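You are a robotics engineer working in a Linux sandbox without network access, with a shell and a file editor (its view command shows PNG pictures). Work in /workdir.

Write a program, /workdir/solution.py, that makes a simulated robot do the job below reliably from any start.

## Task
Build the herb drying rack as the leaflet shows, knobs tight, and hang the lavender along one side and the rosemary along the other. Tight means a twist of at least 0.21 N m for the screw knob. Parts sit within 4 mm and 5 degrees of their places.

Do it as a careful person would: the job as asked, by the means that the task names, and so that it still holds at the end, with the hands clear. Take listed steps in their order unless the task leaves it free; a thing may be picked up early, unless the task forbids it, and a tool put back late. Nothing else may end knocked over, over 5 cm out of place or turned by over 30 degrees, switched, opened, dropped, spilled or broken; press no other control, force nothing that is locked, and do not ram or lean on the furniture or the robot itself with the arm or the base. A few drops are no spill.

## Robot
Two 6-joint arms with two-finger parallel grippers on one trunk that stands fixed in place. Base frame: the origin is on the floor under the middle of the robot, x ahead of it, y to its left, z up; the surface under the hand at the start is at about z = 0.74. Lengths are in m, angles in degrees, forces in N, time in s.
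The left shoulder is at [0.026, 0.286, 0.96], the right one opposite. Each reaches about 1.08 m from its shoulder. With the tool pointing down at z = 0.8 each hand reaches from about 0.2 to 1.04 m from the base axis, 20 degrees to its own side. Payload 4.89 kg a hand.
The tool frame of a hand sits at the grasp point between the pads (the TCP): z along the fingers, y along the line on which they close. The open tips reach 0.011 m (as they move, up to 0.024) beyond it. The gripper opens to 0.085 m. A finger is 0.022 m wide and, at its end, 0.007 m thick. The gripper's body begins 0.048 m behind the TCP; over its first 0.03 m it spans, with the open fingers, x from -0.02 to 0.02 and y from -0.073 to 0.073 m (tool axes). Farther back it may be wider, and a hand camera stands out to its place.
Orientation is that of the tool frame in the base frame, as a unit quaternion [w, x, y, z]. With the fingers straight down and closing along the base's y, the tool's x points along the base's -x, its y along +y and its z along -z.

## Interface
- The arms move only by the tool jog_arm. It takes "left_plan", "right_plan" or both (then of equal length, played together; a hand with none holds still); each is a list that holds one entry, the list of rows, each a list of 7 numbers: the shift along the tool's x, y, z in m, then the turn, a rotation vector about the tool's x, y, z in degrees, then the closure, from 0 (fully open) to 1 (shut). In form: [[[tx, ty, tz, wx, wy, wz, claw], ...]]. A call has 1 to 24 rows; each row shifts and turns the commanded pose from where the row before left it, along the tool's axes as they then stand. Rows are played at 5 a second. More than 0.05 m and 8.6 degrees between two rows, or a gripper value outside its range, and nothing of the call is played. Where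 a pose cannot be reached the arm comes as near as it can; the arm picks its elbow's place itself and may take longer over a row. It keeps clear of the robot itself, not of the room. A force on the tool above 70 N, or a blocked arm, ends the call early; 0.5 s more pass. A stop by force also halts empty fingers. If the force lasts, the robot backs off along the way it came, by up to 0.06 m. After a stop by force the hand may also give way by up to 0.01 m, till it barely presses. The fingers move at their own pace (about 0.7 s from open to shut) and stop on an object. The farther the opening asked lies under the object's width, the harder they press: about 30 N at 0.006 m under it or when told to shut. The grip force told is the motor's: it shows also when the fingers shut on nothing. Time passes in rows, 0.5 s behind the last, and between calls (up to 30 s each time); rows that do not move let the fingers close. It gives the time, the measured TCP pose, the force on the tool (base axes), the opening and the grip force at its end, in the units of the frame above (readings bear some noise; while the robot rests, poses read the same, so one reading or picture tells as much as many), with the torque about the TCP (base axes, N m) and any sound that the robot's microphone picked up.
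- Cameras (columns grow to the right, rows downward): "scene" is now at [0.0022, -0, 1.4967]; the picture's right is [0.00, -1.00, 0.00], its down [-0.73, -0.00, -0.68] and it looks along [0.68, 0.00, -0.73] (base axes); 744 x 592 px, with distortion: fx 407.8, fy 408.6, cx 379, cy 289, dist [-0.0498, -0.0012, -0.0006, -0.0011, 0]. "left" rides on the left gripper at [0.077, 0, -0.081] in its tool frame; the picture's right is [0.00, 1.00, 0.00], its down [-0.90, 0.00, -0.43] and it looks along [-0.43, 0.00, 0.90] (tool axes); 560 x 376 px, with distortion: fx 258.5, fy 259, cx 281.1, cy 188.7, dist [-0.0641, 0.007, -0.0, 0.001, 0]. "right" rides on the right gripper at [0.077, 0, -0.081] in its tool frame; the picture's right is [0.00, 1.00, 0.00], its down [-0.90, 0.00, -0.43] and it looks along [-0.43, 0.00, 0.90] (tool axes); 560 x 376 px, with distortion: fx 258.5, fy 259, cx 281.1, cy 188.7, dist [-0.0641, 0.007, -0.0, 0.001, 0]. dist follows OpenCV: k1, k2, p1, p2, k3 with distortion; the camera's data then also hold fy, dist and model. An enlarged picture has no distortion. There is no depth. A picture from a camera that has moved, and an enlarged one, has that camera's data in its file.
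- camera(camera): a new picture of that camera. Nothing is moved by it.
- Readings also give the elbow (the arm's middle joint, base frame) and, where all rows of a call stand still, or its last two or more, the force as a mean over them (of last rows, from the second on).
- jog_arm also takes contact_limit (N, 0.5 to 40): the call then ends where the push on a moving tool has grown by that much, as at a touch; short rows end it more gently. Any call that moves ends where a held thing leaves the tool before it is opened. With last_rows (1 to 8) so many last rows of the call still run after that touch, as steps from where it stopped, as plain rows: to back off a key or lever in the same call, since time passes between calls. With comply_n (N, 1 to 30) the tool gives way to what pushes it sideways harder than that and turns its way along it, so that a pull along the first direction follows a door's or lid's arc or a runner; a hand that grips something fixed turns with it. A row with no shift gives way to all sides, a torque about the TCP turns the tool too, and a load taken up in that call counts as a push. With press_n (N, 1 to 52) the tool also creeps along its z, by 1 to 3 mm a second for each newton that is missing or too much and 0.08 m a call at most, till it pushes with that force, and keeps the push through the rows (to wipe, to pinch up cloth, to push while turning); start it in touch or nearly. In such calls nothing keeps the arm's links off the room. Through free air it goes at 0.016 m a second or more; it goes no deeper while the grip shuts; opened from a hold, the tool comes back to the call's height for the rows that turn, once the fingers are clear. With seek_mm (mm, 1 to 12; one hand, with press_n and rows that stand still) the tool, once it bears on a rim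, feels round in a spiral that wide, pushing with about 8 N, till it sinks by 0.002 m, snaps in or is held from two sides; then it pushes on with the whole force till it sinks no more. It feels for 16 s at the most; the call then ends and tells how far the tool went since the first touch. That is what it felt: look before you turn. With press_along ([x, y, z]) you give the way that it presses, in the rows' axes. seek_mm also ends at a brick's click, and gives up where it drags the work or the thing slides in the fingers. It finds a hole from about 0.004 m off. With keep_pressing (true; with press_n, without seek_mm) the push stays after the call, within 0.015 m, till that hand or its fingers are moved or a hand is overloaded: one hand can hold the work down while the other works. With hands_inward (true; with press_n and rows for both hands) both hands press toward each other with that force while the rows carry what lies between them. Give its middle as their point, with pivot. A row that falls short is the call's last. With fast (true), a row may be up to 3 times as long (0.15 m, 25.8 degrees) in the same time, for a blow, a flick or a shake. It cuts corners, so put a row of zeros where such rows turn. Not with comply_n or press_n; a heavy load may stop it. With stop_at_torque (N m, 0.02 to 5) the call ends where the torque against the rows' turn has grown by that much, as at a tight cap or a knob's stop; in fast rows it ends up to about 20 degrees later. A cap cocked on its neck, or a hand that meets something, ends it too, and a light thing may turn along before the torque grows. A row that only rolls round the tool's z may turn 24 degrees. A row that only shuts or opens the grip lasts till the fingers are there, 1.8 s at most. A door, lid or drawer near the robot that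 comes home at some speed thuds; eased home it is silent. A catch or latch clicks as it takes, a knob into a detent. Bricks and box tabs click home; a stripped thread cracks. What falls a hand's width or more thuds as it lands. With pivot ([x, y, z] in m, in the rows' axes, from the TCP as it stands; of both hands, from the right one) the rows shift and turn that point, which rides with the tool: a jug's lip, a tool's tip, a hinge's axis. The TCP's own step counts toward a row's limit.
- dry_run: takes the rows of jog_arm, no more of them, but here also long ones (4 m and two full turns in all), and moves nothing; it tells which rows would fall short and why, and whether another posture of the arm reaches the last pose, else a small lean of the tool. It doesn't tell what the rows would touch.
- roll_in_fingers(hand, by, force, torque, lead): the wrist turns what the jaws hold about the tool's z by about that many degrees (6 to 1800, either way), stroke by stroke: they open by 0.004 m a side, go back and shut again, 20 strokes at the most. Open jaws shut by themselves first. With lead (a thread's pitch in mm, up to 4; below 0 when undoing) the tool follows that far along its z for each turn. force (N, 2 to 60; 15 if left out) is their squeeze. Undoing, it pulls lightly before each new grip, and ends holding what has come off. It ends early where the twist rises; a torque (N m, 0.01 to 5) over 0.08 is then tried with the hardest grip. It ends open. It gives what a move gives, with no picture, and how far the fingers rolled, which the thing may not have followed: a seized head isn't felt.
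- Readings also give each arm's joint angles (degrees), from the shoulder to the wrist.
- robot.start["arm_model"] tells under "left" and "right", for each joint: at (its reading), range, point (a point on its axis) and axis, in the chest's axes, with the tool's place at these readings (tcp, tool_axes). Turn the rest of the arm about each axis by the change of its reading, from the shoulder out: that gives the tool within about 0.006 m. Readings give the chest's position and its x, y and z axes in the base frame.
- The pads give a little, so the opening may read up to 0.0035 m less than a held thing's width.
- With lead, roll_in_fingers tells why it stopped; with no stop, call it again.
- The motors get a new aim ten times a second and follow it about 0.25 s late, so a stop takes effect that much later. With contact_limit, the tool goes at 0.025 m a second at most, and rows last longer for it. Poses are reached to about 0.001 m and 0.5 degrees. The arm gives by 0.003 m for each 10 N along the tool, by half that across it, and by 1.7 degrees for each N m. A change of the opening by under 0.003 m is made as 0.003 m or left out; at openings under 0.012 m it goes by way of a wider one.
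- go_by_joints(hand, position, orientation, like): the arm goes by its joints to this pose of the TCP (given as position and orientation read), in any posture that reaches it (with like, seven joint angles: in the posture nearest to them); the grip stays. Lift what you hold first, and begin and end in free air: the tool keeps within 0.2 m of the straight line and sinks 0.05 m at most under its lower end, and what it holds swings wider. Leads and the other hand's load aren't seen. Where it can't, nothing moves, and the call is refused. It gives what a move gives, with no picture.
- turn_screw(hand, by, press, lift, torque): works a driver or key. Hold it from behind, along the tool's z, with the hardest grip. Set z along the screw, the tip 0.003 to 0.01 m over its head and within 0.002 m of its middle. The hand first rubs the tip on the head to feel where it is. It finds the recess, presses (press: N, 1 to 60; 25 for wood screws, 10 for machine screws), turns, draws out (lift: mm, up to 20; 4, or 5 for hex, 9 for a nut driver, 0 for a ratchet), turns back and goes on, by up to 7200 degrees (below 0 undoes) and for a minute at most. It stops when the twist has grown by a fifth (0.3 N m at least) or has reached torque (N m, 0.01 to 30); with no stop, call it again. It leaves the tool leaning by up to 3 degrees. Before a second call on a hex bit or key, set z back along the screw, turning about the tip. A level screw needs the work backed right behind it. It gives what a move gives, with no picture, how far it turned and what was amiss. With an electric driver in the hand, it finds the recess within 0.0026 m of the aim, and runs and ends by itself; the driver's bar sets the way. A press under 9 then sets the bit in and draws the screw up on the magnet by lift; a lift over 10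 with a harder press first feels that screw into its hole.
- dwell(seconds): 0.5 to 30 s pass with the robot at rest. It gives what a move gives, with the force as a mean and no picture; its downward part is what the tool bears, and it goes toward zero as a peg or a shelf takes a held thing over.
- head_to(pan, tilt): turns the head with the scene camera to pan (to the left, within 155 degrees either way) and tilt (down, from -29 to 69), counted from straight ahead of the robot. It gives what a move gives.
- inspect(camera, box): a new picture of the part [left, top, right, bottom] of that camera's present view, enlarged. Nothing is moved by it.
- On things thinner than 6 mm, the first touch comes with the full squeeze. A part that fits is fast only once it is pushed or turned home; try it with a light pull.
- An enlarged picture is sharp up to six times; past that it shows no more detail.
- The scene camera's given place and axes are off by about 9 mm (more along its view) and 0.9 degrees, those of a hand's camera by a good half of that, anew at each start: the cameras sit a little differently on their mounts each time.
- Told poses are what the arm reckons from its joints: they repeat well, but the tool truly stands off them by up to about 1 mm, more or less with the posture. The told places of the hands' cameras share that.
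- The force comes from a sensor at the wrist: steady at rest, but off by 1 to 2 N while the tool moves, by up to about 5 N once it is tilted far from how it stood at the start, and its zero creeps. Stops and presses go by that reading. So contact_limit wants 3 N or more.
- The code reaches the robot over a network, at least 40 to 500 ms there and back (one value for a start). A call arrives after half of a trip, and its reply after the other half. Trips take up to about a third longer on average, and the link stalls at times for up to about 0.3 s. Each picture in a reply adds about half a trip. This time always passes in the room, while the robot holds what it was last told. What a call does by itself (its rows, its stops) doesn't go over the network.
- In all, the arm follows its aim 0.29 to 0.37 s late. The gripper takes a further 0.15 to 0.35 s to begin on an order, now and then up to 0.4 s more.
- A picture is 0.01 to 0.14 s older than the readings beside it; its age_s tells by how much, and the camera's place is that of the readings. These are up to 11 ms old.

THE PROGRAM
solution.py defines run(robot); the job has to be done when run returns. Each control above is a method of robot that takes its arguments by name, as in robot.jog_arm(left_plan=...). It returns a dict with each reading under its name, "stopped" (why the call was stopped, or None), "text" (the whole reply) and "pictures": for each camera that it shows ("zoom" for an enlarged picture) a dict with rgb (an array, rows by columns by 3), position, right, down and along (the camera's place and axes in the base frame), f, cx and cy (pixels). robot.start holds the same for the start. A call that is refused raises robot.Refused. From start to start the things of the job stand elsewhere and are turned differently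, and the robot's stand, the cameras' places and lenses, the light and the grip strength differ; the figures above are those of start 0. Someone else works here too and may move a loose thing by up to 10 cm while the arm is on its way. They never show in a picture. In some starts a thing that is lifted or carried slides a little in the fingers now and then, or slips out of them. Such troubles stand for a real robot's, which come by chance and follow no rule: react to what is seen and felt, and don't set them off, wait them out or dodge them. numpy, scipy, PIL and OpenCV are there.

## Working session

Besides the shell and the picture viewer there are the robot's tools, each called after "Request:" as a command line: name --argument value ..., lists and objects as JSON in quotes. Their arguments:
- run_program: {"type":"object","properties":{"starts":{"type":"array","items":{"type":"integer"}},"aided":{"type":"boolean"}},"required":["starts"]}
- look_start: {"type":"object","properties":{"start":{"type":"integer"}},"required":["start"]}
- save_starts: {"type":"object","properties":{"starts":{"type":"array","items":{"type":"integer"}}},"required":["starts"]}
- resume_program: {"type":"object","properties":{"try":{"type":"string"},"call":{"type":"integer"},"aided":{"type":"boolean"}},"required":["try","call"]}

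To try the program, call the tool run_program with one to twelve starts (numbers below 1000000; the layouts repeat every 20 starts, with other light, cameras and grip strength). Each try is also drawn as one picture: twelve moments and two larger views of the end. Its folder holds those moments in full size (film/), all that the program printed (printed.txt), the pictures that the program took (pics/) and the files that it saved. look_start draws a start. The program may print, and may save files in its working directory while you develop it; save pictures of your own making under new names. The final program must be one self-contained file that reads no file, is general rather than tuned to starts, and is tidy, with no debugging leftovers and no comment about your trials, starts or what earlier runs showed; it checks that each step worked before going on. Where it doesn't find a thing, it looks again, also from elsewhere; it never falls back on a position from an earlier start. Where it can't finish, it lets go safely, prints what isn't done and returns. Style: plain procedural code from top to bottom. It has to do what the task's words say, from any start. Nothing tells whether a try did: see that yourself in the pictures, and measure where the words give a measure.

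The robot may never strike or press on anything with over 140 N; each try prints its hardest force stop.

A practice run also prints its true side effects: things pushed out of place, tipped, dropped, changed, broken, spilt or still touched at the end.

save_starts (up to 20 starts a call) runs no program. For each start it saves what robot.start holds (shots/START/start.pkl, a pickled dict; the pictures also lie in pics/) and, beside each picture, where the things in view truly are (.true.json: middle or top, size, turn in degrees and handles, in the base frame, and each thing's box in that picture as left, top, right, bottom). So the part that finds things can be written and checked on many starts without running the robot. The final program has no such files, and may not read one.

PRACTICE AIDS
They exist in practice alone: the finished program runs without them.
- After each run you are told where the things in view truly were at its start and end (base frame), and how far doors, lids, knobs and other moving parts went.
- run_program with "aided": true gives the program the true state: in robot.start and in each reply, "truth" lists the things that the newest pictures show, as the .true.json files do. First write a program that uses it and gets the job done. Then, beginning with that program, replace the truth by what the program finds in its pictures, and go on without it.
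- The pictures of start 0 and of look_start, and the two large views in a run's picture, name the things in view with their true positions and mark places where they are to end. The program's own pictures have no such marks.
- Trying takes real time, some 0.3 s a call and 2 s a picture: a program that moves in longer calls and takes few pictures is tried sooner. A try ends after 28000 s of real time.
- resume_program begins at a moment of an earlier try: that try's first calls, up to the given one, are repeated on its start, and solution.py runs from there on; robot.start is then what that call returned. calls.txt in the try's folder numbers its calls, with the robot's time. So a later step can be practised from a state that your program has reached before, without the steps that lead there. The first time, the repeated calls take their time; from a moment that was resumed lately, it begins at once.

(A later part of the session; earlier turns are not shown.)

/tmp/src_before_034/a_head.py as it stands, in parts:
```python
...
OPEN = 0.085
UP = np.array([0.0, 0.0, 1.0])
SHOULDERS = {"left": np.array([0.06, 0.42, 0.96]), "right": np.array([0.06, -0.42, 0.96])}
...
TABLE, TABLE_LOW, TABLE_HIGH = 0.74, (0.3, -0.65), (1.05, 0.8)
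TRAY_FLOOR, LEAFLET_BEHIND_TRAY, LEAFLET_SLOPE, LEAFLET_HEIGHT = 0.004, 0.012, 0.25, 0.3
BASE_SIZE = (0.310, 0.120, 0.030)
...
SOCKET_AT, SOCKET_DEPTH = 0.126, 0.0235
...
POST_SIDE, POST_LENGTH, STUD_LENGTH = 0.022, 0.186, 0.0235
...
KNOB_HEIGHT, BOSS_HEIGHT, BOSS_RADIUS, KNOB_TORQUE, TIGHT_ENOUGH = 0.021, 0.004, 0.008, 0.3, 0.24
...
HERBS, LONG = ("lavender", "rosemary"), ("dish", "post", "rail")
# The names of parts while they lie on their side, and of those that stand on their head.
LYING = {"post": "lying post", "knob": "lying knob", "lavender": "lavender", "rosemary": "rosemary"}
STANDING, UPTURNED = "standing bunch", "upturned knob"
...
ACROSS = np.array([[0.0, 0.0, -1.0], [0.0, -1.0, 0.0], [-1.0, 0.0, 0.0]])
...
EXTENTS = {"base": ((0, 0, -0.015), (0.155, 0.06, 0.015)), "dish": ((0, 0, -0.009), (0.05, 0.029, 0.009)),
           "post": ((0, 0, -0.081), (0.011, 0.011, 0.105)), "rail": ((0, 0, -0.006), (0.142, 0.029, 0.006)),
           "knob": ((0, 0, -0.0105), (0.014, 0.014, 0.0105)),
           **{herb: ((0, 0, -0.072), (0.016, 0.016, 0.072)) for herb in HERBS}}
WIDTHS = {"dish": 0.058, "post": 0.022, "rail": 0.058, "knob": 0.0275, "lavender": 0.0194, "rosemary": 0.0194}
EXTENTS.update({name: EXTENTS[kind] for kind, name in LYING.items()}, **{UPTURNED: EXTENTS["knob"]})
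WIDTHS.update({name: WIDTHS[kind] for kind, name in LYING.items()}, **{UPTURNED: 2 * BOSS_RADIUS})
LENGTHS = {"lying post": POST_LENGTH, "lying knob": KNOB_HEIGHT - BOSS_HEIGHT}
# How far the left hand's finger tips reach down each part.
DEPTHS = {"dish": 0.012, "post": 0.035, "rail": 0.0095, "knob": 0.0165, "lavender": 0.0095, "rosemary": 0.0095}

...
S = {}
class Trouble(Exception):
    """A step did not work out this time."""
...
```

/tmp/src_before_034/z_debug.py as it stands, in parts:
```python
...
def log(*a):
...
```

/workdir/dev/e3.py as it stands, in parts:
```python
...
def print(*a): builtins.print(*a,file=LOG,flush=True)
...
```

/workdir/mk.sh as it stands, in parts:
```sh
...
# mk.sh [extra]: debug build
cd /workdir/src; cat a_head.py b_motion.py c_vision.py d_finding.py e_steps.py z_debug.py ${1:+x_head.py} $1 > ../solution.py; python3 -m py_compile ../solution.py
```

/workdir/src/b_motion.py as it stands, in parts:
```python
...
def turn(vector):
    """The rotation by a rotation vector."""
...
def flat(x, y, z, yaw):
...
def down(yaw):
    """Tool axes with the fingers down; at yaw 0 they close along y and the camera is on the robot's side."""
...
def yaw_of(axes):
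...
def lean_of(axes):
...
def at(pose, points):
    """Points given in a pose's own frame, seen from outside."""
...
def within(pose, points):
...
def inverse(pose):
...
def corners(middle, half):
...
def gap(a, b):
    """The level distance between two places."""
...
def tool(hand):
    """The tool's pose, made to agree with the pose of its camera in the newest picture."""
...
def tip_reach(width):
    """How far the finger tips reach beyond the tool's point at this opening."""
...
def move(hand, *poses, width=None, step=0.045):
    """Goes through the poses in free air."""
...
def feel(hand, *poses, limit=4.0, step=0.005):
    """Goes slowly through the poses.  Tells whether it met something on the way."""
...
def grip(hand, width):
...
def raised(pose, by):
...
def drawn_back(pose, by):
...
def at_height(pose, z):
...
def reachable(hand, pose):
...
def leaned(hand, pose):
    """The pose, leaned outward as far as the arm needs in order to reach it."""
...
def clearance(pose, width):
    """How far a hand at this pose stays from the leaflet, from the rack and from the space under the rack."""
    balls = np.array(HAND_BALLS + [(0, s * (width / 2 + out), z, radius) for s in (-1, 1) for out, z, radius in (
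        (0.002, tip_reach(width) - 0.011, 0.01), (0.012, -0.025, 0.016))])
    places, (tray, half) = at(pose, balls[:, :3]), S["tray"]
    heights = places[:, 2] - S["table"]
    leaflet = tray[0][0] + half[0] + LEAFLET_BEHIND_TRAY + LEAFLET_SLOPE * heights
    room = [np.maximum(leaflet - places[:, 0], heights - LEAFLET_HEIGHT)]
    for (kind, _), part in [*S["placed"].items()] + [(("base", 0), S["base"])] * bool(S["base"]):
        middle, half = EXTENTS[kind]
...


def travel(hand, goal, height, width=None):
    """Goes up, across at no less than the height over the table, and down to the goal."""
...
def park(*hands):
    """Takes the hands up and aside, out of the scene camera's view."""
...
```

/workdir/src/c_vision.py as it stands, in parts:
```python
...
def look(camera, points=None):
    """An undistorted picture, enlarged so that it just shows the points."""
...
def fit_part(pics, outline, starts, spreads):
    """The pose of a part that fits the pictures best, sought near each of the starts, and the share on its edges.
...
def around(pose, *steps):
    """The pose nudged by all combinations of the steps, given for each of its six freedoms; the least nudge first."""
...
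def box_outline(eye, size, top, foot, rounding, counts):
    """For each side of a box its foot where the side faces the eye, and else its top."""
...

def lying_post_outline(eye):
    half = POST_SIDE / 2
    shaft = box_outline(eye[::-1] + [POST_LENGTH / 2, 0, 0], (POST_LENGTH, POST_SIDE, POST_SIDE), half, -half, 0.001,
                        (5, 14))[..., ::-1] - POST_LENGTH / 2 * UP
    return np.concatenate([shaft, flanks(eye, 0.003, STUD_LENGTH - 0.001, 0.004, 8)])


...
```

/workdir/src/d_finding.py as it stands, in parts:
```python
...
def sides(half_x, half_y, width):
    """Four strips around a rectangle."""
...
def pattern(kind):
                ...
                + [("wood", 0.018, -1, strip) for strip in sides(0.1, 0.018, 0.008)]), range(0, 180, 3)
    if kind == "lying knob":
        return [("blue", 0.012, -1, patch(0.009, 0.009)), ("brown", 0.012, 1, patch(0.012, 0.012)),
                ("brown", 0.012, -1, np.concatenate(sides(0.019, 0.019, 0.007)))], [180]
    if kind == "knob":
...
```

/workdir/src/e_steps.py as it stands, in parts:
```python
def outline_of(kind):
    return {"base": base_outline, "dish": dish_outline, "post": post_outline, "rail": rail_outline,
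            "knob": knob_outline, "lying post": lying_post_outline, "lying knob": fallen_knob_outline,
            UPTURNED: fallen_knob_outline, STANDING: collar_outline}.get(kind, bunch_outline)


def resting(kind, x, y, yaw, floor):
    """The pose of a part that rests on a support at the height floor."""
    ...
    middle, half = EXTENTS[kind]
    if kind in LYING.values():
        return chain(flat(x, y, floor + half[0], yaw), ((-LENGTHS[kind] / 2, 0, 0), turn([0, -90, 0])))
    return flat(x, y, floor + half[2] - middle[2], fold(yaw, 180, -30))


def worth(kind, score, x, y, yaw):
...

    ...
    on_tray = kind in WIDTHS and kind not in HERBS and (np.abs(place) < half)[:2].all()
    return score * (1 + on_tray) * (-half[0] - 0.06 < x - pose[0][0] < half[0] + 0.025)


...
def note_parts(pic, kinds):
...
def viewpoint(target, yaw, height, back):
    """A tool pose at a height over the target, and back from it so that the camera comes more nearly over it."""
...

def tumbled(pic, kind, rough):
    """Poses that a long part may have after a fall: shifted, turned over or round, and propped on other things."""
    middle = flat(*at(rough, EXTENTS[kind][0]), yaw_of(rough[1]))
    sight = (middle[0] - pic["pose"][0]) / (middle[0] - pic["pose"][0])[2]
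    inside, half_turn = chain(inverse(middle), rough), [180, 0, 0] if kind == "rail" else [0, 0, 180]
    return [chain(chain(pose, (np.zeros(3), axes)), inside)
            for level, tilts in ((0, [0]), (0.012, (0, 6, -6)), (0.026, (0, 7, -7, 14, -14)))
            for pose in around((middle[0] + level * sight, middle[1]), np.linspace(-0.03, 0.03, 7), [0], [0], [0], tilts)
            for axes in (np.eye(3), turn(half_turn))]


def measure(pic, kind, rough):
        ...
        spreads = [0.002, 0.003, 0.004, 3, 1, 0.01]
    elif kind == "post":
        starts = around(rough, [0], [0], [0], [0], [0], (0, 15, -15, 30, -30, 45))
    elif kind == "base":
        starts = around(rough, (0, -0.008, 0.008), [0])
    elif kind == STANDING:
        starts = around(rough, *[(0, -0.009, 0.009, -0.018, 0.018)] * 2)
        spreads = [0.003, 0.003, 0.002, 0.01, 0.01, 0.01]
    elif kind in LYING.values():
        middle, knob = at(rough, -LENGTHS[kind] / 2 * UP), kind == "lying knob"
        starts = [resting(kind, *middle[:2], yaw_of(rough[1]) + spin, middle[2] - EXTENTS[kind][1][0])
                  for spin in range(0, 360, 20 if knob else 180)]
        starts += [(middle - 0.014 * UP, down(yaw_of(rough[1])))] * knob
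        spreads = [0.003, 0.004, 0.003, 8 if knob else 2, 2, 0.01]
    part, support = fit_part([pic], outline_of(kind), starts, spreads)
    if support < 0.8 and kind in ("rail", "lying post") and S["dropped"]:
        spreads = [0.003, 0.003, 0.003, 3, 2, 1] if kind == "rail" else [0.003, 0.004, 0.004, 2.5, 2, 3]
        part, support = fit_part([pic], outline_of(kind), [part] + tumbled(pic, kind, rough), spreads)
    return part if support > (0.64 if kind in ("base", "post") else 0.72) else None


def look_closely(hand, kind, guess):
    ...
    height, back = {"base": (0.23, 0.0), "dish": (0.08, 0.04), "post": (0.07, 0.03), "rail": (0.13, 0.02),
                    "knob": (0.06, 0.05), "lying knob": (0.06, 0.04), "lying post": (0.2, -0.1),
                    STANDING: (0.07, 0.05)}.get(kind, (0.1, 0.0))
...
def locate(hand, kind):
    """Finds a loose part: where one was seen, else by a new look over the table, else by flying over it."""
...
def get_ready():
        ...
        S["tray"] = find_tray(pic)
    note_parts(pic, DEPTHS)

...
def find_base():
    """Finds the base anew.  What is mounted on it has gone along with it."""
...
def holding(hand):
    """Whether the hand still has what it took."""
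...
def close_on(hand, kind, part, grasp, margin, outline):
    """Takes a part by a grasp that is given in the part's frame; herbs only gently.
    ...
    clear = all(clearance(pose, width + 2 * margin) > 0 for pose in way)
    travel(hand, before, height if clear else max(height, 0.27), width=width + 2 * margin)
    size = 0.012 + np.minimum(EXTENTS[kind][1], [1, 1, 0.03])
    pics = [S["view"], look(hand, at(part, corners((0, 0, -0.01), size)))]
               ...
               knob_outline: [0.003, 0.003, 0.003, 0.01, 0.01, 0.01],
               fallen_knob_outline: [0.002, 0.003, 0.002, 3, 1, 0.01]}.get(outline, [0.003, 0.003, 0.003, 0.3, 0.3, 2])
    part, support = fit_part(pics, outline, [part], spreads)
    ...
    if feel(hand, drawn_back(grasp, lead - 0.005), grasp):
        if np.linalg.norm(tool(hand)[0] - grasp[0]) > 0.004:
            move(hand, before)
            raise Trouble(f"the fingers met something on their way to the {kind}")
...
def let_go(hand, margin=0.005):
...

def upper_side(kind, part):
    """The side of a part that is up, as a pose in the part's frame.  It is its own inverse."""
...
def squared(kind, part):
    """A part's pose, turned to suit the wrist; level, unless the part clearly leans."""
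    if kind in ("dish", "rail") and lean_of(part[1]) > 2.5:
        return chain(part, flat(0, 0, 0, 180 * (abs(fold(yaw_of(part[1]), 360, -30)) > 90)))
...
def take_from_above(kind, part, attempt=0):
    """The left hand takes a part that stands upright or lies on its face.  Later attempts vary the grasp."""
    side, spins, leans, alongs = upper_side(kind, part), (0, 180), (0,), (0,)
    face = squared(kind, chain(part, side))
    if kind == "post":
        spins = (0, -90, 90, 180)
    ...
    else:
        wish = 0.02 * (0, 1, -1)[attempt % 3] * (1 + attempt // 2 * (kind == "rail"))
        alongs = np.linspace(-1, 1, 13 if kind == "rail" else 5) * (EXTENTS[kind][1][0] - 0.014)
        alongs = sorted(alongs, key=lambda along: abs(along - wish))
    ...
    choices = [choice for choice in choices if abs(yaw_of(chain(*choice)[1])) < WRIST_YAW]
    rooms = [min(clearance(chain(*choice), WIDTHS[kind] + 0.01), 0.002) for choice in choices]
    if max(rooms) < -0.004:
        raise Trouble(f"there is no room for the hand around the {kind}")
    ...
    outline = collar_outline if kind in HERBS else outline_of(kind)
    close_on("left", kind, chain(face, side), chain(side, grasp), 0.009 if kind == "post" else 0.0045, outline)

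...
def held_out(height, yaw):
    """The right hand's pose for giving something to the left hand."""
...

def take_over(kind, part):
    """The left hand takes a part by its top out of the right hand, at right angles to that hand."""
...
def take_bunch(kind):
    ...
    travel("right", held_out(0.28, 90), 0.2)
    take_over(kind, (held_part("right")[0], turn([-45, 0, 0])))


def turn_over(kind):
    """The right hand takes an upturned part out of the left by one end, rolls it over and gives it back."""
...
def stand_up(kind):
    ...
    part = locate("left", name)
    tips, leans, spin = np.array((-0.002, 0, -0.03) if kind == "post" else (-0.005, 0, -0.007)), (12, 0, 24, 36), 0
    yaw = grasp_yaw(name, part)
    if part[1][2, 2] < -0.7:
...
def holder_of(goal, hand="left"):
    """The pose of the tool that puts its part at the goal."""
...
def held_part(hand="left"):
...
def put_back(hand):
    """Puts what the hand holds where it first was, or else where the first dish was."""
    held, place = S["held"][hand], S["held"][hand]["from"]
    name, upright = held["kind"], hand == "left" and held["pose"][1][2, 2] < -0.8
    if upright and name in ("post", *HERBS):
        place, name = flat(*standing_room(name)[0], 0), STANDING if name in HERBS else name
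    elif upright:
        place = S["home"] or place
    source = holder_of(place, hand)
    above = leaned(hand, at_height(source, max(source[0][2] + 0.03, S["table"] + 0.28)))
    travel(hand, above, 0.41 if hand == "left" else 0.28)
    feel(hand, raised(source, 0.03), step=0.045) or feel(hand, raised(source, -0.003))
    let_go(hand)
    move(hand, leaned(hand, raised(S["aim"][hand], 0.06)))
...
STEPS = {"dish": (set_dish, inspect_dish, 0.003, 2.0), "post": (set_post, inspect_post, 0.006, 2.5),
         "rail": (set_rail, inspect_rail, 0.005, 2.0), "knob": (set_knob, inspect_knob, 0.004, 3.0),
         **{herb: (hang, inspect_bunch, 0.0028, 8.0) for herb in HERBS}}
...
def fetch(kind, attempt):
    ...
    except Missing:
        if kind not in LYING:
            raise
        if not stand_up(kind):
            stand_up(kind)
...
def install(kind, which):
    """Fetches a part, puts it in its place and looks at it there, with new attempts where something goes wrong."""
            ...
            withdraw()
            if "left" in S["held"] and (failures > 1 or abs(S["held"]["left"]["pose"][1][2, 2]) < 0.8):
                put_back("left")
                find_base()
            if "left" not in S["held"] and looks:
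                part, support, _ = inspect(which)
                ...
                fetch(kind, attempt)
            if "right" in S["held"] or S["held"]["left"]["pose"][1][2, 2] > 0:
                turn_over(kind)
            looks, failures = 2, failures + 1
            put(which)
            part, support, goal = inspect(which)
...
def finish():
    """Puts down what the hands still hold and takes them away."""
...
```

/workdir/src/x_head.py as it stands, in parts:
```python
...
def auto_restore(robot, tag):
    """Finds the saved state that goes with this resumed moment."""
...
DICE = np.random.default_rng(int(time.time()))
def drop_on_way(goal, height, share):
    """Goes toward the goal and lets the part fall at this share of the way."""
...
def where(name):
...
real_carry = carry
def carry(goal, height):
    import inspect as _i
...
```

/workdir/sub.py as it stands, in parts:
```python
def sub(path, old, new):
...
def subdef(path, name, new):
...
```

```bash
cd /workdir; cat > /tmp/ed5.py <<'EOF'
from sub import *
sub('a_head.py','''# The names of parts while they lie on their side, and of those that stand on their head.
LYING = {"post": "lying post", "knob": "lying knob",''','''# The names of small parts while they lie on their side, and of those that stand on their head.
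LYING = {"knob": "lying knob",''')
sub('a_head.py','''           "knob": ((0, 0, -0.0105), (0.014, 0.014, 0.0105)),
''','''           "knob": ((0, 0, -0.0105), (0.014, 0.014, 0.0105)), "lying post": ((0, 0, -0.011), (0.093, 0.011, 0.011)),
''')
sub('a_head.py','''WIDTHS = {"dish": 0.058, "post": 0.022, "rail": 0.058, "knob": 0.0275, "lavender": 0.0194, "rosemary": 0.0194}
EXTENTS.update({name: EXTENTS[kind] for kind, name in LYING.items()}, **{UPTURNED: EXTENTS["knob"]})
WIDTHS.update({name: WIDTHS[kind] for kind, name in LYING.items()}, **{UPTURNED: 2 * BOSS_RADIUS})
LENGTHS = {"lying post": POST_LENGTH, "lying knob": KNOB_HEIGHT - BOSS_HEIGHT}
''','''EXTENTS["lying knob"] = EXTENTS[UPTURNED] = EXTENTS["knob"]
WIDTHS = {"dish": 0.058, "post": 0.022, "rail": 0.058, "knob": 0.0275, "lavender": 0.0194, "rosemary": 0.0194,
          "lying post": 0.022, "lying knob": 0.0275, UPTURNED: 2 * BOSS_RADIUS}
''')
sub('a_head.py','''"lavender": 0.0095, "rosemary": 0.0095}''','''"lavender": 0.0095, "rosemary": 0.0095,
          "lying post": 0.018}''')
sub('a_head.py','''LEAFLET_SLOPE, LEAFLET_HEIGHT = 0.004, 0.012, 0.25, 0.3''','''LEAFLET_BESIDE_MIDDLE, LEAFLET_SLOPE, LEAFLET_HEIGHT = 0.004, 0.012, -0.03, 0.25, 0.3''')
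sub('b_motion.py','''    room = [np.maximum(leaflet - places[:, 0], heights - LEAFLET_HEIGHT)]
''','''    beside = places[:, 1] - tray[0][1] - LEAFLET_BESIDE_MIDDLE
    room = [np.max([leaflet - places[:, 0], heights - LEAFLET_HEIGHT, beside], 0)]
''')
subdef('c_vision.py','lying_post_outline','''
def lying_post_outline(eye):
    """The shaft, along x; the origin is the middle of the face that is up."""
    return box_outline(eye, (POST_LENGTH, POST_SIDE), 0.0, -POST_SIDE, 0.001, (6, 16))
''')
sub('e_steps.py','''    if kind in LYING.values():
        return chain(flat(x, y, floor + half[0], yaw), ((-LENGTHS[kind] / 2, 0, 0), turn([0, -90, 0])))
''','''    if kind == "lying knob":
        return chain(flat(x, y, floor + half[0], yaw), (((BOSS_HEIGHT - KNOB_HEIGHT) / 2, 0, 0), turn([0, -90, 0])))
''')
sub('e_steps.py','''    return score * (1 + on_tray) * (-half[0] - 0.06 < x - pose[0][0] < half[0] + 0.025)''',
'''    behind = 0.1 if kind == "lying post" and place[1] > -half[1] else 0.025
    return score * (1 + on_tray) * (-half[0] - 0.06 < x - pose[0][0] < half[0] + behind)''')
subdef('e_steps.py','tumbled','''
def tumbled(pic, kind, rough):
    """Poses that a long part may have after a fall: shifted, propped on other things, the rail also upside down."""
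    sight = (rough[0] - pic["pose"][0]) / (rough[0] - pic["pose"][0])[2]
    poses = [pose for level, tilts in ((0, [0]), (0.012, (0, 6, -6)), (0.026, (0, 7, -7, 14, -14)))
             for pose in around((rough[0] + level * sight, rough[1]), np.linspace(-0.03, 0.03, 7), [0], [0], [0], tilts)]
    return poses + [chain(pose, other_side(kind)) for pose in poses if kind == "rail"]
''')
sub('e_steps.py','''    elif kind in LYING.values():
        middle, knob = at(rough, -LENGTHS[kind] / 2 * UP), kind == "lying knob"
        starts = [resting(kind, *middle[:2], yaw_of(rough[1]) + spin, middle[2] - EXTENTS[kind][1][0])
                  for spin in range(0, 360, 20 if knob else 180)]
        starts += [(middle - 0.014 * UP, down(yaw_of(rough[1])))] * knob
        spreads = [0.003, 0.004, 0.003, 8 if knob else 2, 2, 0.01]
''','''    elif kind == "lying knob":
        foot = at(rough, (BOSS_HEIGHT - KNOB_HEIGHT) / 2 * UP) - EXTENTS[kind][1][0] * UP
        starts = [resting(kind, *foot[:2], yaw, foot[2]) for yaw in range(0, 360, 20)] + [(foot, down(0))]
        spreads = [0.003, 0.004, 0.003, 8, 2, 0.01]
''')
sub('e_steps.py','''    if support < 0.8 and kind in ("rail", "lying post") and S["dropped"]:
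        spreads = [0.003, 0.003, 0.003, 3, 2, 1] if kind == "rail" else [0.003, 0.004, 0.004, 2.5, 2, 3]
''','''    if support < 0.85 and (kind == "lying post" or kind == "rail" and S["dropped"]):
        spreads = [0.003, 0.003, 0.003, 3, 2, 2]
''')
sub('e_steps.py','''"lying post": (0.2, -0.1),''','''"lying post": (0.12, 0.0),''')
sub('e_steps.py','''    note_parts(pic, DEPTHS)''','''    note_parts(pic, STEPS)''')
sub('e_steps.py','''    travel(hand, before, height if clear else max(height, 0.27), width=width + 2 * margin)
''','''    travel(hand, before, 0 if S["held"] else height if clear else max(height, 0.27), width=width + 2 * margin)
''')
sub('e_steps.py','''               fallen_knob_outline: [0.002,''','''               lying_post_outline: [0.003, 0.003, 0.004, 0.5, 1.5, 2],
               fallen_knob_outline: [0.002,''')
sub('e_steps.py','''grasp[0]) > 0.004:
            move(hand, before)''','''grasp[0]) > (0.012 if kind == "lying post" else 0.004):
            move(hand, before)''')
subdef('e_steps.py','upper_side','')
sub('e_steps.py','''def tumbled(''','''def other_side(kind):
    """The pose of a part's underside in the part's frame, and the other way round."""
    return 2 * np.array(EXTENTS[kind][0]), turn([180, 0, 0])


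def tumbled(''')
sub('e_steps.py','''    side, spins, leans, alongs = upper_side(kind, part), (0, 180), (0,), (0,)
    face = squared(kind, chain(part, side))
''','''    side = other_side(kind) if part[1][2, 2] < 0 else flat(0, 0, 0, 0)
    face, spins, leans, alongs = squared(kind, chain(part, side)), (0, 180), (0,), (0,)
''')
sub('e_steps.py','''    if kind in ("dish", "rail") and lean_of(part[1]) > 2.5:''','''    if kind in ("dish", "rail", "lying post") and lean_of(part[1]) > 2.5:''')
sub('e_steps.py','''(1 + attempt // 2 * (kind == "rail"))
        alongs = np.linspace(-1, 1, 13 if kind == "rail" else 5)''','''(1 + attempt // 2 * (kind != "dish"))
        alongs = np.linspace(-1, 1, 5 if kind == "dish" else 13)''')
sub('e_steps.py','''    rooms = [min(clearance(chain(*choice), WIDTHS[kind] + 0.01), 0.002) for choice in choices]
''','''    rooms = [min(clearance(pose, WIDTHS[kind] + 0.01), 0.002 if reachable("left", pose) else -0.003)
             for pose in (chain(*choice) for choice in choices)]
''')
sub('e_steps.py','''0.009 if kind == "post" else 0.0045, outline)''','''0.009 if "post" in kind else 0.0045, outline)''')
subdef('e_steps.py','take_over','''
def take_over(kind):
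    """The left hand takes a part by its top out of the right hand, at right angles to that hand."""
    if not holding("right"):
        raise Trouble(f"the {kind} slipped out of the fingers")
    part, outline, margin = held_part("right"), outline_of(kind), 0.009 if kind == "post" else 0.006
    view, size, spreads = (0.08, 0.0), np.add(EXTENTS[kind][1], 0.02), [0.002, 0.002, 0.003, 1, 2, 1]
    if kind not in ("dish", "rail"):
        part = part[0], turn([-45, 0, 0])
    starts = around(part, [0], [0], (0, -0.006, -0.012))
    if kind in HERBS:
        outline, view, size, spreads = collar_outline, (0.045, 0.065), 0.028, [0.002, 0.003, 0.0005, 0.01, 0.01, 0.01]
        starts = around(part, [0], (0, -0.006, 0.006), [-0.0015])
    travel("left", chain(part, viewpoint(0 * UP, 0, *view)), 0.33, width=WIDTHS[kind] + 0.02)
    S["view"] = look("left", at(part, corners((0, 0, 0), size)))
    part, support = fit_part([S["view"]], outline, starts, spreads)
    if support < 0.55:
        raise Trouble(f"the {kind} is not as it should be in the right hand")
    close_on("left", kind, part, ((tip_reach(WIDTHS[kind]) - DEPTHS[kind]) * UP, down(0)), margin, outline)
    inside = S["held"]["left"]["pose"][0], down(0)
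    S["held"]["left"].update(pose=inside, taken=inside)
    let_go("right", 0.006)
    move("right", drawn_back(S["aim"]["right"], 0.12))
''')
sub('e_steps.py','''    take_over(kind, (held_part("right")[0], turn([-45, 0, 0])))''','''    take_over(kind)''')
subdef('e_steps.py','turn_over','''
def pass_upturned(kind):
    """The right hand takes hold of the freer end of an upturned part that the left hand holds."""
    held, width, half = S["held"]["left"], WIDTHS[kind], EXTENTS[kind][1]
    if inverse(held["pose"])[0][0] > 0.01:
        held["pose"] = chain(held["pose"], flat(0, 0, 0, 180))
    by_end = np.array([half[0] - 0.028 + tip_reach(width), 0, -half[2]]), ACROSS
    carry(chain(held_out(0.44, -90), inverse(by_end)), 0.33)
    grasp = chain(held_part(), by_end)
    travel("right", drawn_back(grasp, 0.045), 0.47, width=OPEN)
    if feel("right", grasp) or not width - 0.0045 < grip("right", 0) < width + 0.003:
        grip("right", OPEN)
        move("right", drawn_back(grasp, 0.1))
        raise Trouble(f"the right hand did not get hold of the {kind}")
    S["held"]["right"] = {**held, "pose": inverse(by_end)}


def pass_post():
    """The right hand looks which end of the post in the left hand has the stud, and grips its other two sides."""
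    half = POST_SIDE / 2
    carry(chain((held_out(0.33, 0)[0], turn([-45, 0, 0]) @ down(0)), S["held"]["left"]["pose"]), 0.33)
    post = chain(held_part(), ((0, -half, -half), turn([90, 0, 0])))
    travel("right", chain(post, viewpoint(0 * UP, 0, 0.12, 0.0)), 0.4, width=0.06)
    S["view"] = look("right")
    starts = around(post, np.linspace(-0.03, 0.03, 7), np.arange(-1, 4) * 0.007)
    post, support = fit_part([S["view"]], lying_post_outline, starts, [0.004, 0.003, 0.0007, 0.5, 0.3, 3])
    if support < 0.55:
        raise Trouble("the post is not as it should be in the left hand")
    ends = [(np.array([s * POST_LENGTH / 2, 0, -half]), turn([0, s * 90, 0])) for s in (-1, 1)]
    studs = [fit_part([look("right", at(top, corners(0.012 * UP, 0.02)))], stud_outline, [top], [0.001] * 3 + [0.01] * 3)
             for top in (chain(post, end) for end in ends)]
    top, taken = ends[int(studs[1][1] > studs[0][1])], within(post, tool("left")[0])[0]
    along = max(at(top, np.outer((-0.075, -0.11, -0.16), UP))[:, 0], key=lambda x: min(abs(x - taken), 0.045))
    grasp = np.array([along, 0, tip_reach(POST_SIDE) - POST_SIDE]), down(0)
    move("right", drawn_back(chain(post, grasp), 0.1))
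    close_on("right", "lying post", post, grasp, 0.008, lying_post_outline)
    S["held"]["right"].update(kind="post", pose=chain(S["held"]["right"]["pose"], top))


def regrasp(kind):
    """Gets a part that the left hand holds the wrong way upright into that hand, by way of the right one."""
    if "left" in S["held"]:
        pass_post() if kind == "post" else pass_upturned(kind)
        let_go("left", 0.008)
        move("left", drawn_back(tool("left"), 0.19))
    yaw = 90 if S["held"]["right"]["pose"][1][0, 2] < 0 else -90
    move("right", (tool("right")[0], held_out(0, yaw)[1]))
    take_over(kind)
    park("right")
''')
sub('e_steps.py','''    tips, leans, spin = np.array((-0.002, 0, -0.03) if kind == "post" else (-0.005, 0, -0.007)), (12, 0, 24, 36), 0
''','''    tips, leans, spin = np.array([-0.005, 0, -0.007]), (12, 0, 24, 36), 0
''')
sub('e_steps.py','''        place = S["home"] or place
    source = holder_of(place, hand)
    above = leaned(hand, at_height(source, max(source[0][2] + 0.03, S["table"] + 0.28)))
''','''        place = S["home"] or place
    elif hand == "right" and name not in HERBS:
        place = raised(held_part(hand), -0.3)
    source = holder_of(place, hand)
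    above = leaned(hand, at_height(source, max(S["aim"][hand][0][2], S["table"] + 0.28)))
''')
sub('e_steps.py','''hand == "left" and held["pose"][1][2, 2] < -0.8
''','''hand == "left" and holds_upright()
''')
sub('e_steps.py','''def carry(goal''','''def holds_upright():
    held = S["held"].get("left")
    return bool(held) and held["kind"] != "lying post" and held["pose"][1][2, 2] < -0.8


def carry(goal''')
sub('e_steps.py','''        if kind not in LYING:
            raise
''','''        if kind == "post":
            return take_from_above("lying post", locate("left", "lying post"), attempt)
        if kind not in LYING:
            raise
''')
sub('e_steps.py','''(failures > 1 or abs(S["held"]["left"]["pose"][1][2, 2]) < 0.8):
                put_back("left")
                find_base()
''','''(failures > 1 or not (holds_upright() or kind in LONG)):
                put_back("left")
                find_base()
                failures = 0
''')
sub('e_steps.py','''            if "right" in S["held"] or S["held"]["left"]["pose"][1][2, 2] > 0:
                turn_over(kind)
            looks, failures = 2, failures + 1
''','''            failures += 1
            if not holds_upright():
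                regrasp(kind)
            looks = 2
''')
EOF
python3 /tmp/ed5.py
cat >> src/x_head.py <<'EOF'
def topple(tries=6):
    """Drops the part again and again till it no longer stands."""
    global carry
    state = {"left": tries}
    def carry(goal, height):
        import inspect as _i
        if state["left"] and _i.stack()[1].function.startswith(("set_", "hang")):
            share = DICE.uniform(0.3, 1); drop_on_way(goal, height, share); kind = S["held"]["left"]["kind"]
            things = [t for t in where("bunch" if kind in HERBS else kind) if t[2] > 20]; state["left"] = 0 if things else state["left"] - 1
            print(f"drop {share:.2f}", things); log("DROPPED")
            raise Trouble("dropped")
        real_carry(goal, height)
EOF
cat > src/x_exp.py <<'EOF'

def run(robot):
    auto_restore(robot, "dish")
    ends = sorted((-1, 1), key=lambda side: -gap(at(S["base"], (side * SOCKET_AT, 0, 0)), SHOULDERS["left"]))
    try:
        for side in ends:
            if side == ends[1]: topple(4)
            install("post", side); print("ok")
    except (Trouble, Missing) as why:
        print("failed", why)
    finish()
EOF
./mk.sh x_exp.py; python3 dev/names.py | head -20
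```

```text
unused ['hang', 'inspect_bunch', 'os', 'run']
long [454, 872, 961, 1068, 1194, 1293, 1641, 1784, 1785, 1806, 1810, 1815, 1816, 1827, 1838, 1842, 1843, 1861]
```

Request:
resume_program --try "033_start55" --call 40 --aided true

```text
start 55: the program ran to its end; ended at 370 s after 147 calls; force stops 0; side effects: none; picture: runs/048_start55/film.png
truly, at the start (base frame, m): herb rack base middle [0.662, 0.079, 0.755], turned -83.0 degrees; rack post middle [0.746, 0.391, 0.848], turned -88.0 degrees; bud dish middle [0.511, 0.345, 0.753], turned -88.0 degrees; rack post middle [0.749, 0.316, 0.848], turned -88.0 degrees; bud dish middle [0.6, 0.348, 0.753], turned -88.0 degrees; slotted rail middle [0.598, 0.458, 0.75], turned -175.0 degrees; lavender bunch middle [0.523, -0.143, 0.756], turned -90.0 degrees; lavender bunch middle [0.524, -0.199, 0.756], turned -90.0 degrees; lavender bunch middle [0.525, -0.255, 0.756], turned -90.0 degrees; lavender bunch middle [0.526, -0.311, 0.756], turned -90.0 degrees; rosemary bunch middle [0.693, -0.141, 0.756], turned -90.0 degrees; rosemary bunch middle [0.694, -0.197, 0.756], turned -90.0 degrees; rosemary bunch middle [0.695, -0.253, 0.756], turned -90.0 degrees; rosemary bunch middle [0.696, -0.309, 0.756], turned -90.0 degrees; screw knob middle [0.678, 0.389, 0.754], turned 92.0 degrees; screw knob middle [0.669, 0.301, 0.754], turned 114.0 degrees
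truly, at the end (base frame, m): herb rack base middle [0.662, 0.079, 0.755], turned -83.0 degrees; rack post middle [0.646, 0.203, 0.851], turned 7.0 degrees; bud dish middle [0.669, 0.024, 0.774], turned -83.0 degrees; rack post middle [0.677, -0.046, 0.851], turned -83.0 degrees; bud dish middle [0.656, 0.133, 0.774], turned -83.0 degrees; slotted rail middle [0.598, 0.458, 0.75], turned -175.0 degrees; lavender bunch middle [0.523, -0.143, 0.756], turned -90.0 degrees; lavender bunch middle [0.524, -0.199, 0.756], turned -90.0 degrees; lavender bunch middle [0.525, -0.255, 0.756], turned -90.0 degrees; lavender bunch middle [0.526, -0.311, 0.756], turned -90.0 degrees; rosemary bunch middle [0.693, -0.141, 0.756], turned -90.0 degrees; rosemary bunch middle [0.694, -0.197, 0.756], turned -90.0 degrees; rosemary bunch middle [0.695, -0.253, 0.756], turned -90.0 degrees; rosemary bunch middle [0.696, -0.309, 0.756], turned -90.0 degrees; screw knob middle [0.678, 0.389, 0.754], turned 92.0 degrees; screw knob middle [0.669, 0.301, 0.754], turned 114.0 degrees
ok
drop 0.65 []
Trying again: dropped.
drop 0.40 []
Trying again: dropped.
drop 0.96 [([-224, 0, -1], 0, 100)]
Trying again: dropped.
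ok
```

```bash
cd /workdir; cat > dev/last.sh <<'EOF'
#!/bin/bash
# last.sh run from nlines width : log after the last drop
tac /workdir/runs/$1/log.txt | awk '/DROPPED/{exit} {print}' | tac | awk -v a="$2" 'index($0,a){f=1} f' | sed -e "s/; the commanded pose.*//" -e "s/{'contact_limit': \([0-9.]*\)}/L\1/" -e "s/stopped in row \([0-9]*\) (\(left\|right\) hand): the force on the tool changed by as much as was asked/TOUCH\1/" -e 's/_outline//' -e 's/T=\[[^]]*\]//' -e 's/  */ /g' | grep -v "^pic" | head -$3 | cut -c1-${4:-150}
EOF
chmod +x dev/last.sh; dev/last.sh 048_start55 "spot lying" 48 170
```

```text
spot lying post [[0.514, 0.648, 0.3, 105.0], [0.174, 0.66, 0.46, 21.0], [0.167, 0.528, 0.452, 24.0], [0.153, 0.728, 0.452, 99.0], [0.144, 0.635, 0.405, 78.0], [0.151, 0.8
 t=290 l p=[647.6 298.4 887.7] z=[0.1 0. ] yaw=-75.3 F=[-1.0, -0.5, -0.1] w=32.0 g=0 
spot lying post [[0.424, 0.638, 0.29, 102.0], [0.13, 0.655, 0.207, 114.0]]
FIT [33] lying_post sup=0.81 m=13 at=[636.6 290.4 777.4] yaw=-82.9 d=[-0.5 -0.8 11.3] [-0. -0.1 -4.9] err=[ 1.6 -11.7 -72.6] tilt=100
FIT [33] lying_post sup=1.00 m=19 at=[636.2 292. 780.2] yaw=-83.4 d=[-1.7 -0.2 2.8] [ 0.4 -9.1 -0.6] err=[ 3.4 -22.7 -68.8] tilt=100
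 t=294 l p=[635.6 296.6 814.6] z=[ 1.4 -9.1] yaw=-83.3 F=[-0.5, 0.5, 0.0] w=40.2 g=0 
FIT [33, 34] lying_post sup=0.93 m=21 at=[636.4 292.1 780.9] yaw=-83.4 d=[0. 0.2 0.8] [-0. -0.5 0. ] err=[ 3.6 -23.3 -67.9] tilt=100
 t=296 l p=[635.7 292.3 788.5] z=[ 1.7 -9.4] yaw=-83.4 F=[-0.6, 0.3, -0.4] w=40.2 g=0 L4.0 
 t=298 l p=[635.7 292.4 788.6] z=[ 1.7 -9.4] yaw=-83.4 F=[-0.6, -0.1, -0.2] w=21.8 g=37 
 t=303 l p=[ 576. -200.5 1070.6] z=[ -0.3 -40.5] yaw=-0.4 F=[-0.4, 0.6, -2.3] w=21.8 g=37 
 t=306 r p=[ 574.3 -305.3 1151.1] z=[ 0.1 40.2] yaw=-0.4 F=[0.5, 1.9, -0.6] w=59.7 g=0 
FIT [35] lying_post sup=0.70 m=7 at=[ 569.8 -221. 1065.2] yaw=-0.0 d=[-5.1 0.2 -0.3] [0. 0. 0.3] err=[ 7.1 48.2 -49.2] tilt=90
FIT [36] stud sup=0.36 m=-3 at=[ 476.8 -212.7 1057.2] yaw=-0.0 d=[-0.2 0.3 0. ] [-0. -0. 0.] err=[-5.2 -0.9 0.4] tilt=90
FIT [37] stud sup=0.09 m=-8 at=[ 662.8 -213.8 1057.3] yaw=-0.0 d=[-0. -0.5 0. ] [ 0. -0. 0.] err=[18.8 -1.6 0.1] tilt=90
 t=309 r p=[ 636.3 -293.6 1137.3] z=[ 0.1 40.7] yaw=0.1 F=[-0.5, 2.7, 0.1] w=59.7 g=0 
 t=311 r p=[ 636.4 -242.8 1086.8] z=[ 0.2 40.7] yaw=0.1 F=[0.2, 0.9, 0.8] w=37.4 g=0 
FIT [35, 38] lying_post sup=0.70 m=8 at=[ 571.1 -219.9 1063.9] yaw=-0.0 d=[ 1.2 -0.1 -1.6] [ 0. -0.5 -0. ] err=[ 10. 49.3 -50.4] tilt=90
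 t=314 r p=[ 638.4 -222.1 1065.9] z=[ 0.5 40.3] yaw=-0.4 F=[0.2, 2.6, 0.1] w=37.4 g=0 L4.0 
 t=315 r p=[ 638.5 -222.1 1066. ] z=[ 0.6 40.3] yaw=-0.3 F=[-0.1, 1.8, 0.5] w=21.8 g=37 
 t=317 l p=[ 576.3 -200.2 1070.6] z=[ -0.3 -40.5] yaw=-0.4 F=[-0.6, 0.6, -1.5] w=37.8 g=0 
 t=319 l p=[ 577. -66.8 1205.3] z=[ -0.3 -40.5] yaw=-0.4 F=[-0.8, 0.0, -1.2] w=37.8 g=0 
 t=323 r p=[ 638. -221.9 1065.6] z=[-0.1 40.5] yaw=-90.1 F=[0.4, 2.7, 0.3] w=21.8 g=37 
 t=325 l p=[ 637.5 -43.2 1226.8] z=[ -0.1 -40.4] yaw=0.1 F=[-0.7, 0.4, -1.5] w=42.1 g=0 
FIT [39] post sup=0.86 m=15 at=[ 638.4 -100.7 1171.3] yaw=0.5 d=[ 0.1 -2.4 -0.1] [ 0.7 -1. 0.4] err=[0.9 1.7 1.4] tilt=44
 t=327 l p=[ 637.7 -76.6 1195.8] z=[ 0.9 -40. ] yaw=0.5 F=[0.1, 0.0, -1.2] w=38.6 g=0 
FIT [39, 40] post sup=0.86 m=13 at=[ 638.7 -100.8 1171.2] yaw=0.4 d=[ 0.2 0. -0.2] [-0.1 0. -0.1] err=[1. 1.5 1.3] tilt=44
 t=330 l p=[ 638. -108.2 1163.6] z=[ 1. -40.] yaw=0.8 F=[-0.4, 1.4, -0.9] w=38.6 g=0 L4.0 
 t=332 l p=[ 638.4 -108.3 1163.3] z=[ 1. -40.] yaw=0.7 F=[-0.4, 1.6, -0.8] w=21.8 g=38 
 t=334 r p=[ 638.1 -221.9 1065.8] z=[-0.2 40.5] yaw=-89.9 F=[-0.2, 2.2, -0.2] w=33.9 g=0 
 t=335 r p=[ 637.5 -306.7 1150.8] z=[ 0.1 40.6] yaw=-90.2 F=[0.1, 2.3, -0.1] w=33.9 g=0 
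 t=340 r p=[ 399.2 -500. 1149.4] z=[-0. 0.1] yaw=0.1 F=[0.8, -0.5, 0.4] w=33.9 g=0 
 t=341 l p=[ 638.1 -108. 1203.8] z=[ 1.1 -39.9] yaw=0.7 F=[-0.4, 1.2, -2.0] w=21.8 g=37 
 t=345 l p=[647.3 203.8 962.7] z=[ 0.1 -0.2] yaw=6.9 F=[-1.0, -0.2, -0.7] w=21.8 g=37 
FIT [41] held_post sup=0.87 m=18 at=[648. 203.4 973. ] yaw=6.9 d=[-0. -0. -0.5] [-0.2 1. 0. ] err=[0.7 0.5 1. ] tilt=1
FIT [41] base sup=1.00 m=10 at=[662.1 79.3 770.1] yaw=-83.1 d=[-0.2 0.1 0. ] [ 0. 0. -0.] err=[0.1 0.3 0.1] tilt=0
 t=348 l p=[647.6 203.5 949.6] z=[0.8 0.1] yaw=6.9 F=[-0.3, -1.3, -0.7] w=21.8 g=37 L4.0 
 t=349 l p=[647.5 203.5 949.7] z=[0.8 0.1] yaw=6.9 F=[-0.4, -1.4, -0.9] w=21.8 g=37 
miss [-0.4 1.5 -0. ]
 t=350 l p=[647.5 205.2 950.4] z=[0.8 0.1] yaw=6.9 F=[-1.0, -0.8, -1.3] w=21.8 g=37 
miss [-0.4 -0.2 -0. ]
 t=352 l p=[647.4 204.7 944.9] z=[ 0.7 -0. ] yaw=6.9 F=[-0.2, -0.5, -1.2] w=21.8 g=37 L3.0 ['TOUCH3
set_down [-0.1 -0.7 22.7]
 t=353 l p=[647.2 205. 963.3] z=[0.8 0.1] yaw=6.9 F=[-0.5, -1.0, -1.7] w=21.8 g=37 
FIT [42] held_post sup=0.88 m=17 at=[648.2 205.2 972.9] yaw=6.9 d=[ 0.9 0. -1.2] [-0.1 1.2 -0. ] err=[ 1.6 0.1 -0.1] tilt=0
FIT [42] base sup=1.00 m=9 at=[661.8 79.2 770.1] yaw=-83.1 d=[-0.1 -0.2 0. ] [ 0. 0. -0.1] err=[-0.2 0.2 0.1] tilt=0
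 t=356 l p=[644.6 205. 950.7] z=[1.2 0.4] yaw=6.9 F=[-0.6, 0.0, -0.6] w=21.8 g=37 L4.0 
 t=357 l p=[644.7 205. 950.8] z=[1.2 0.4] yaw=6.9 F=[-0.7, 0.0, -0.4] w=21.8 g=36 
miss [ 0.8 -1.1 -0. ]
```

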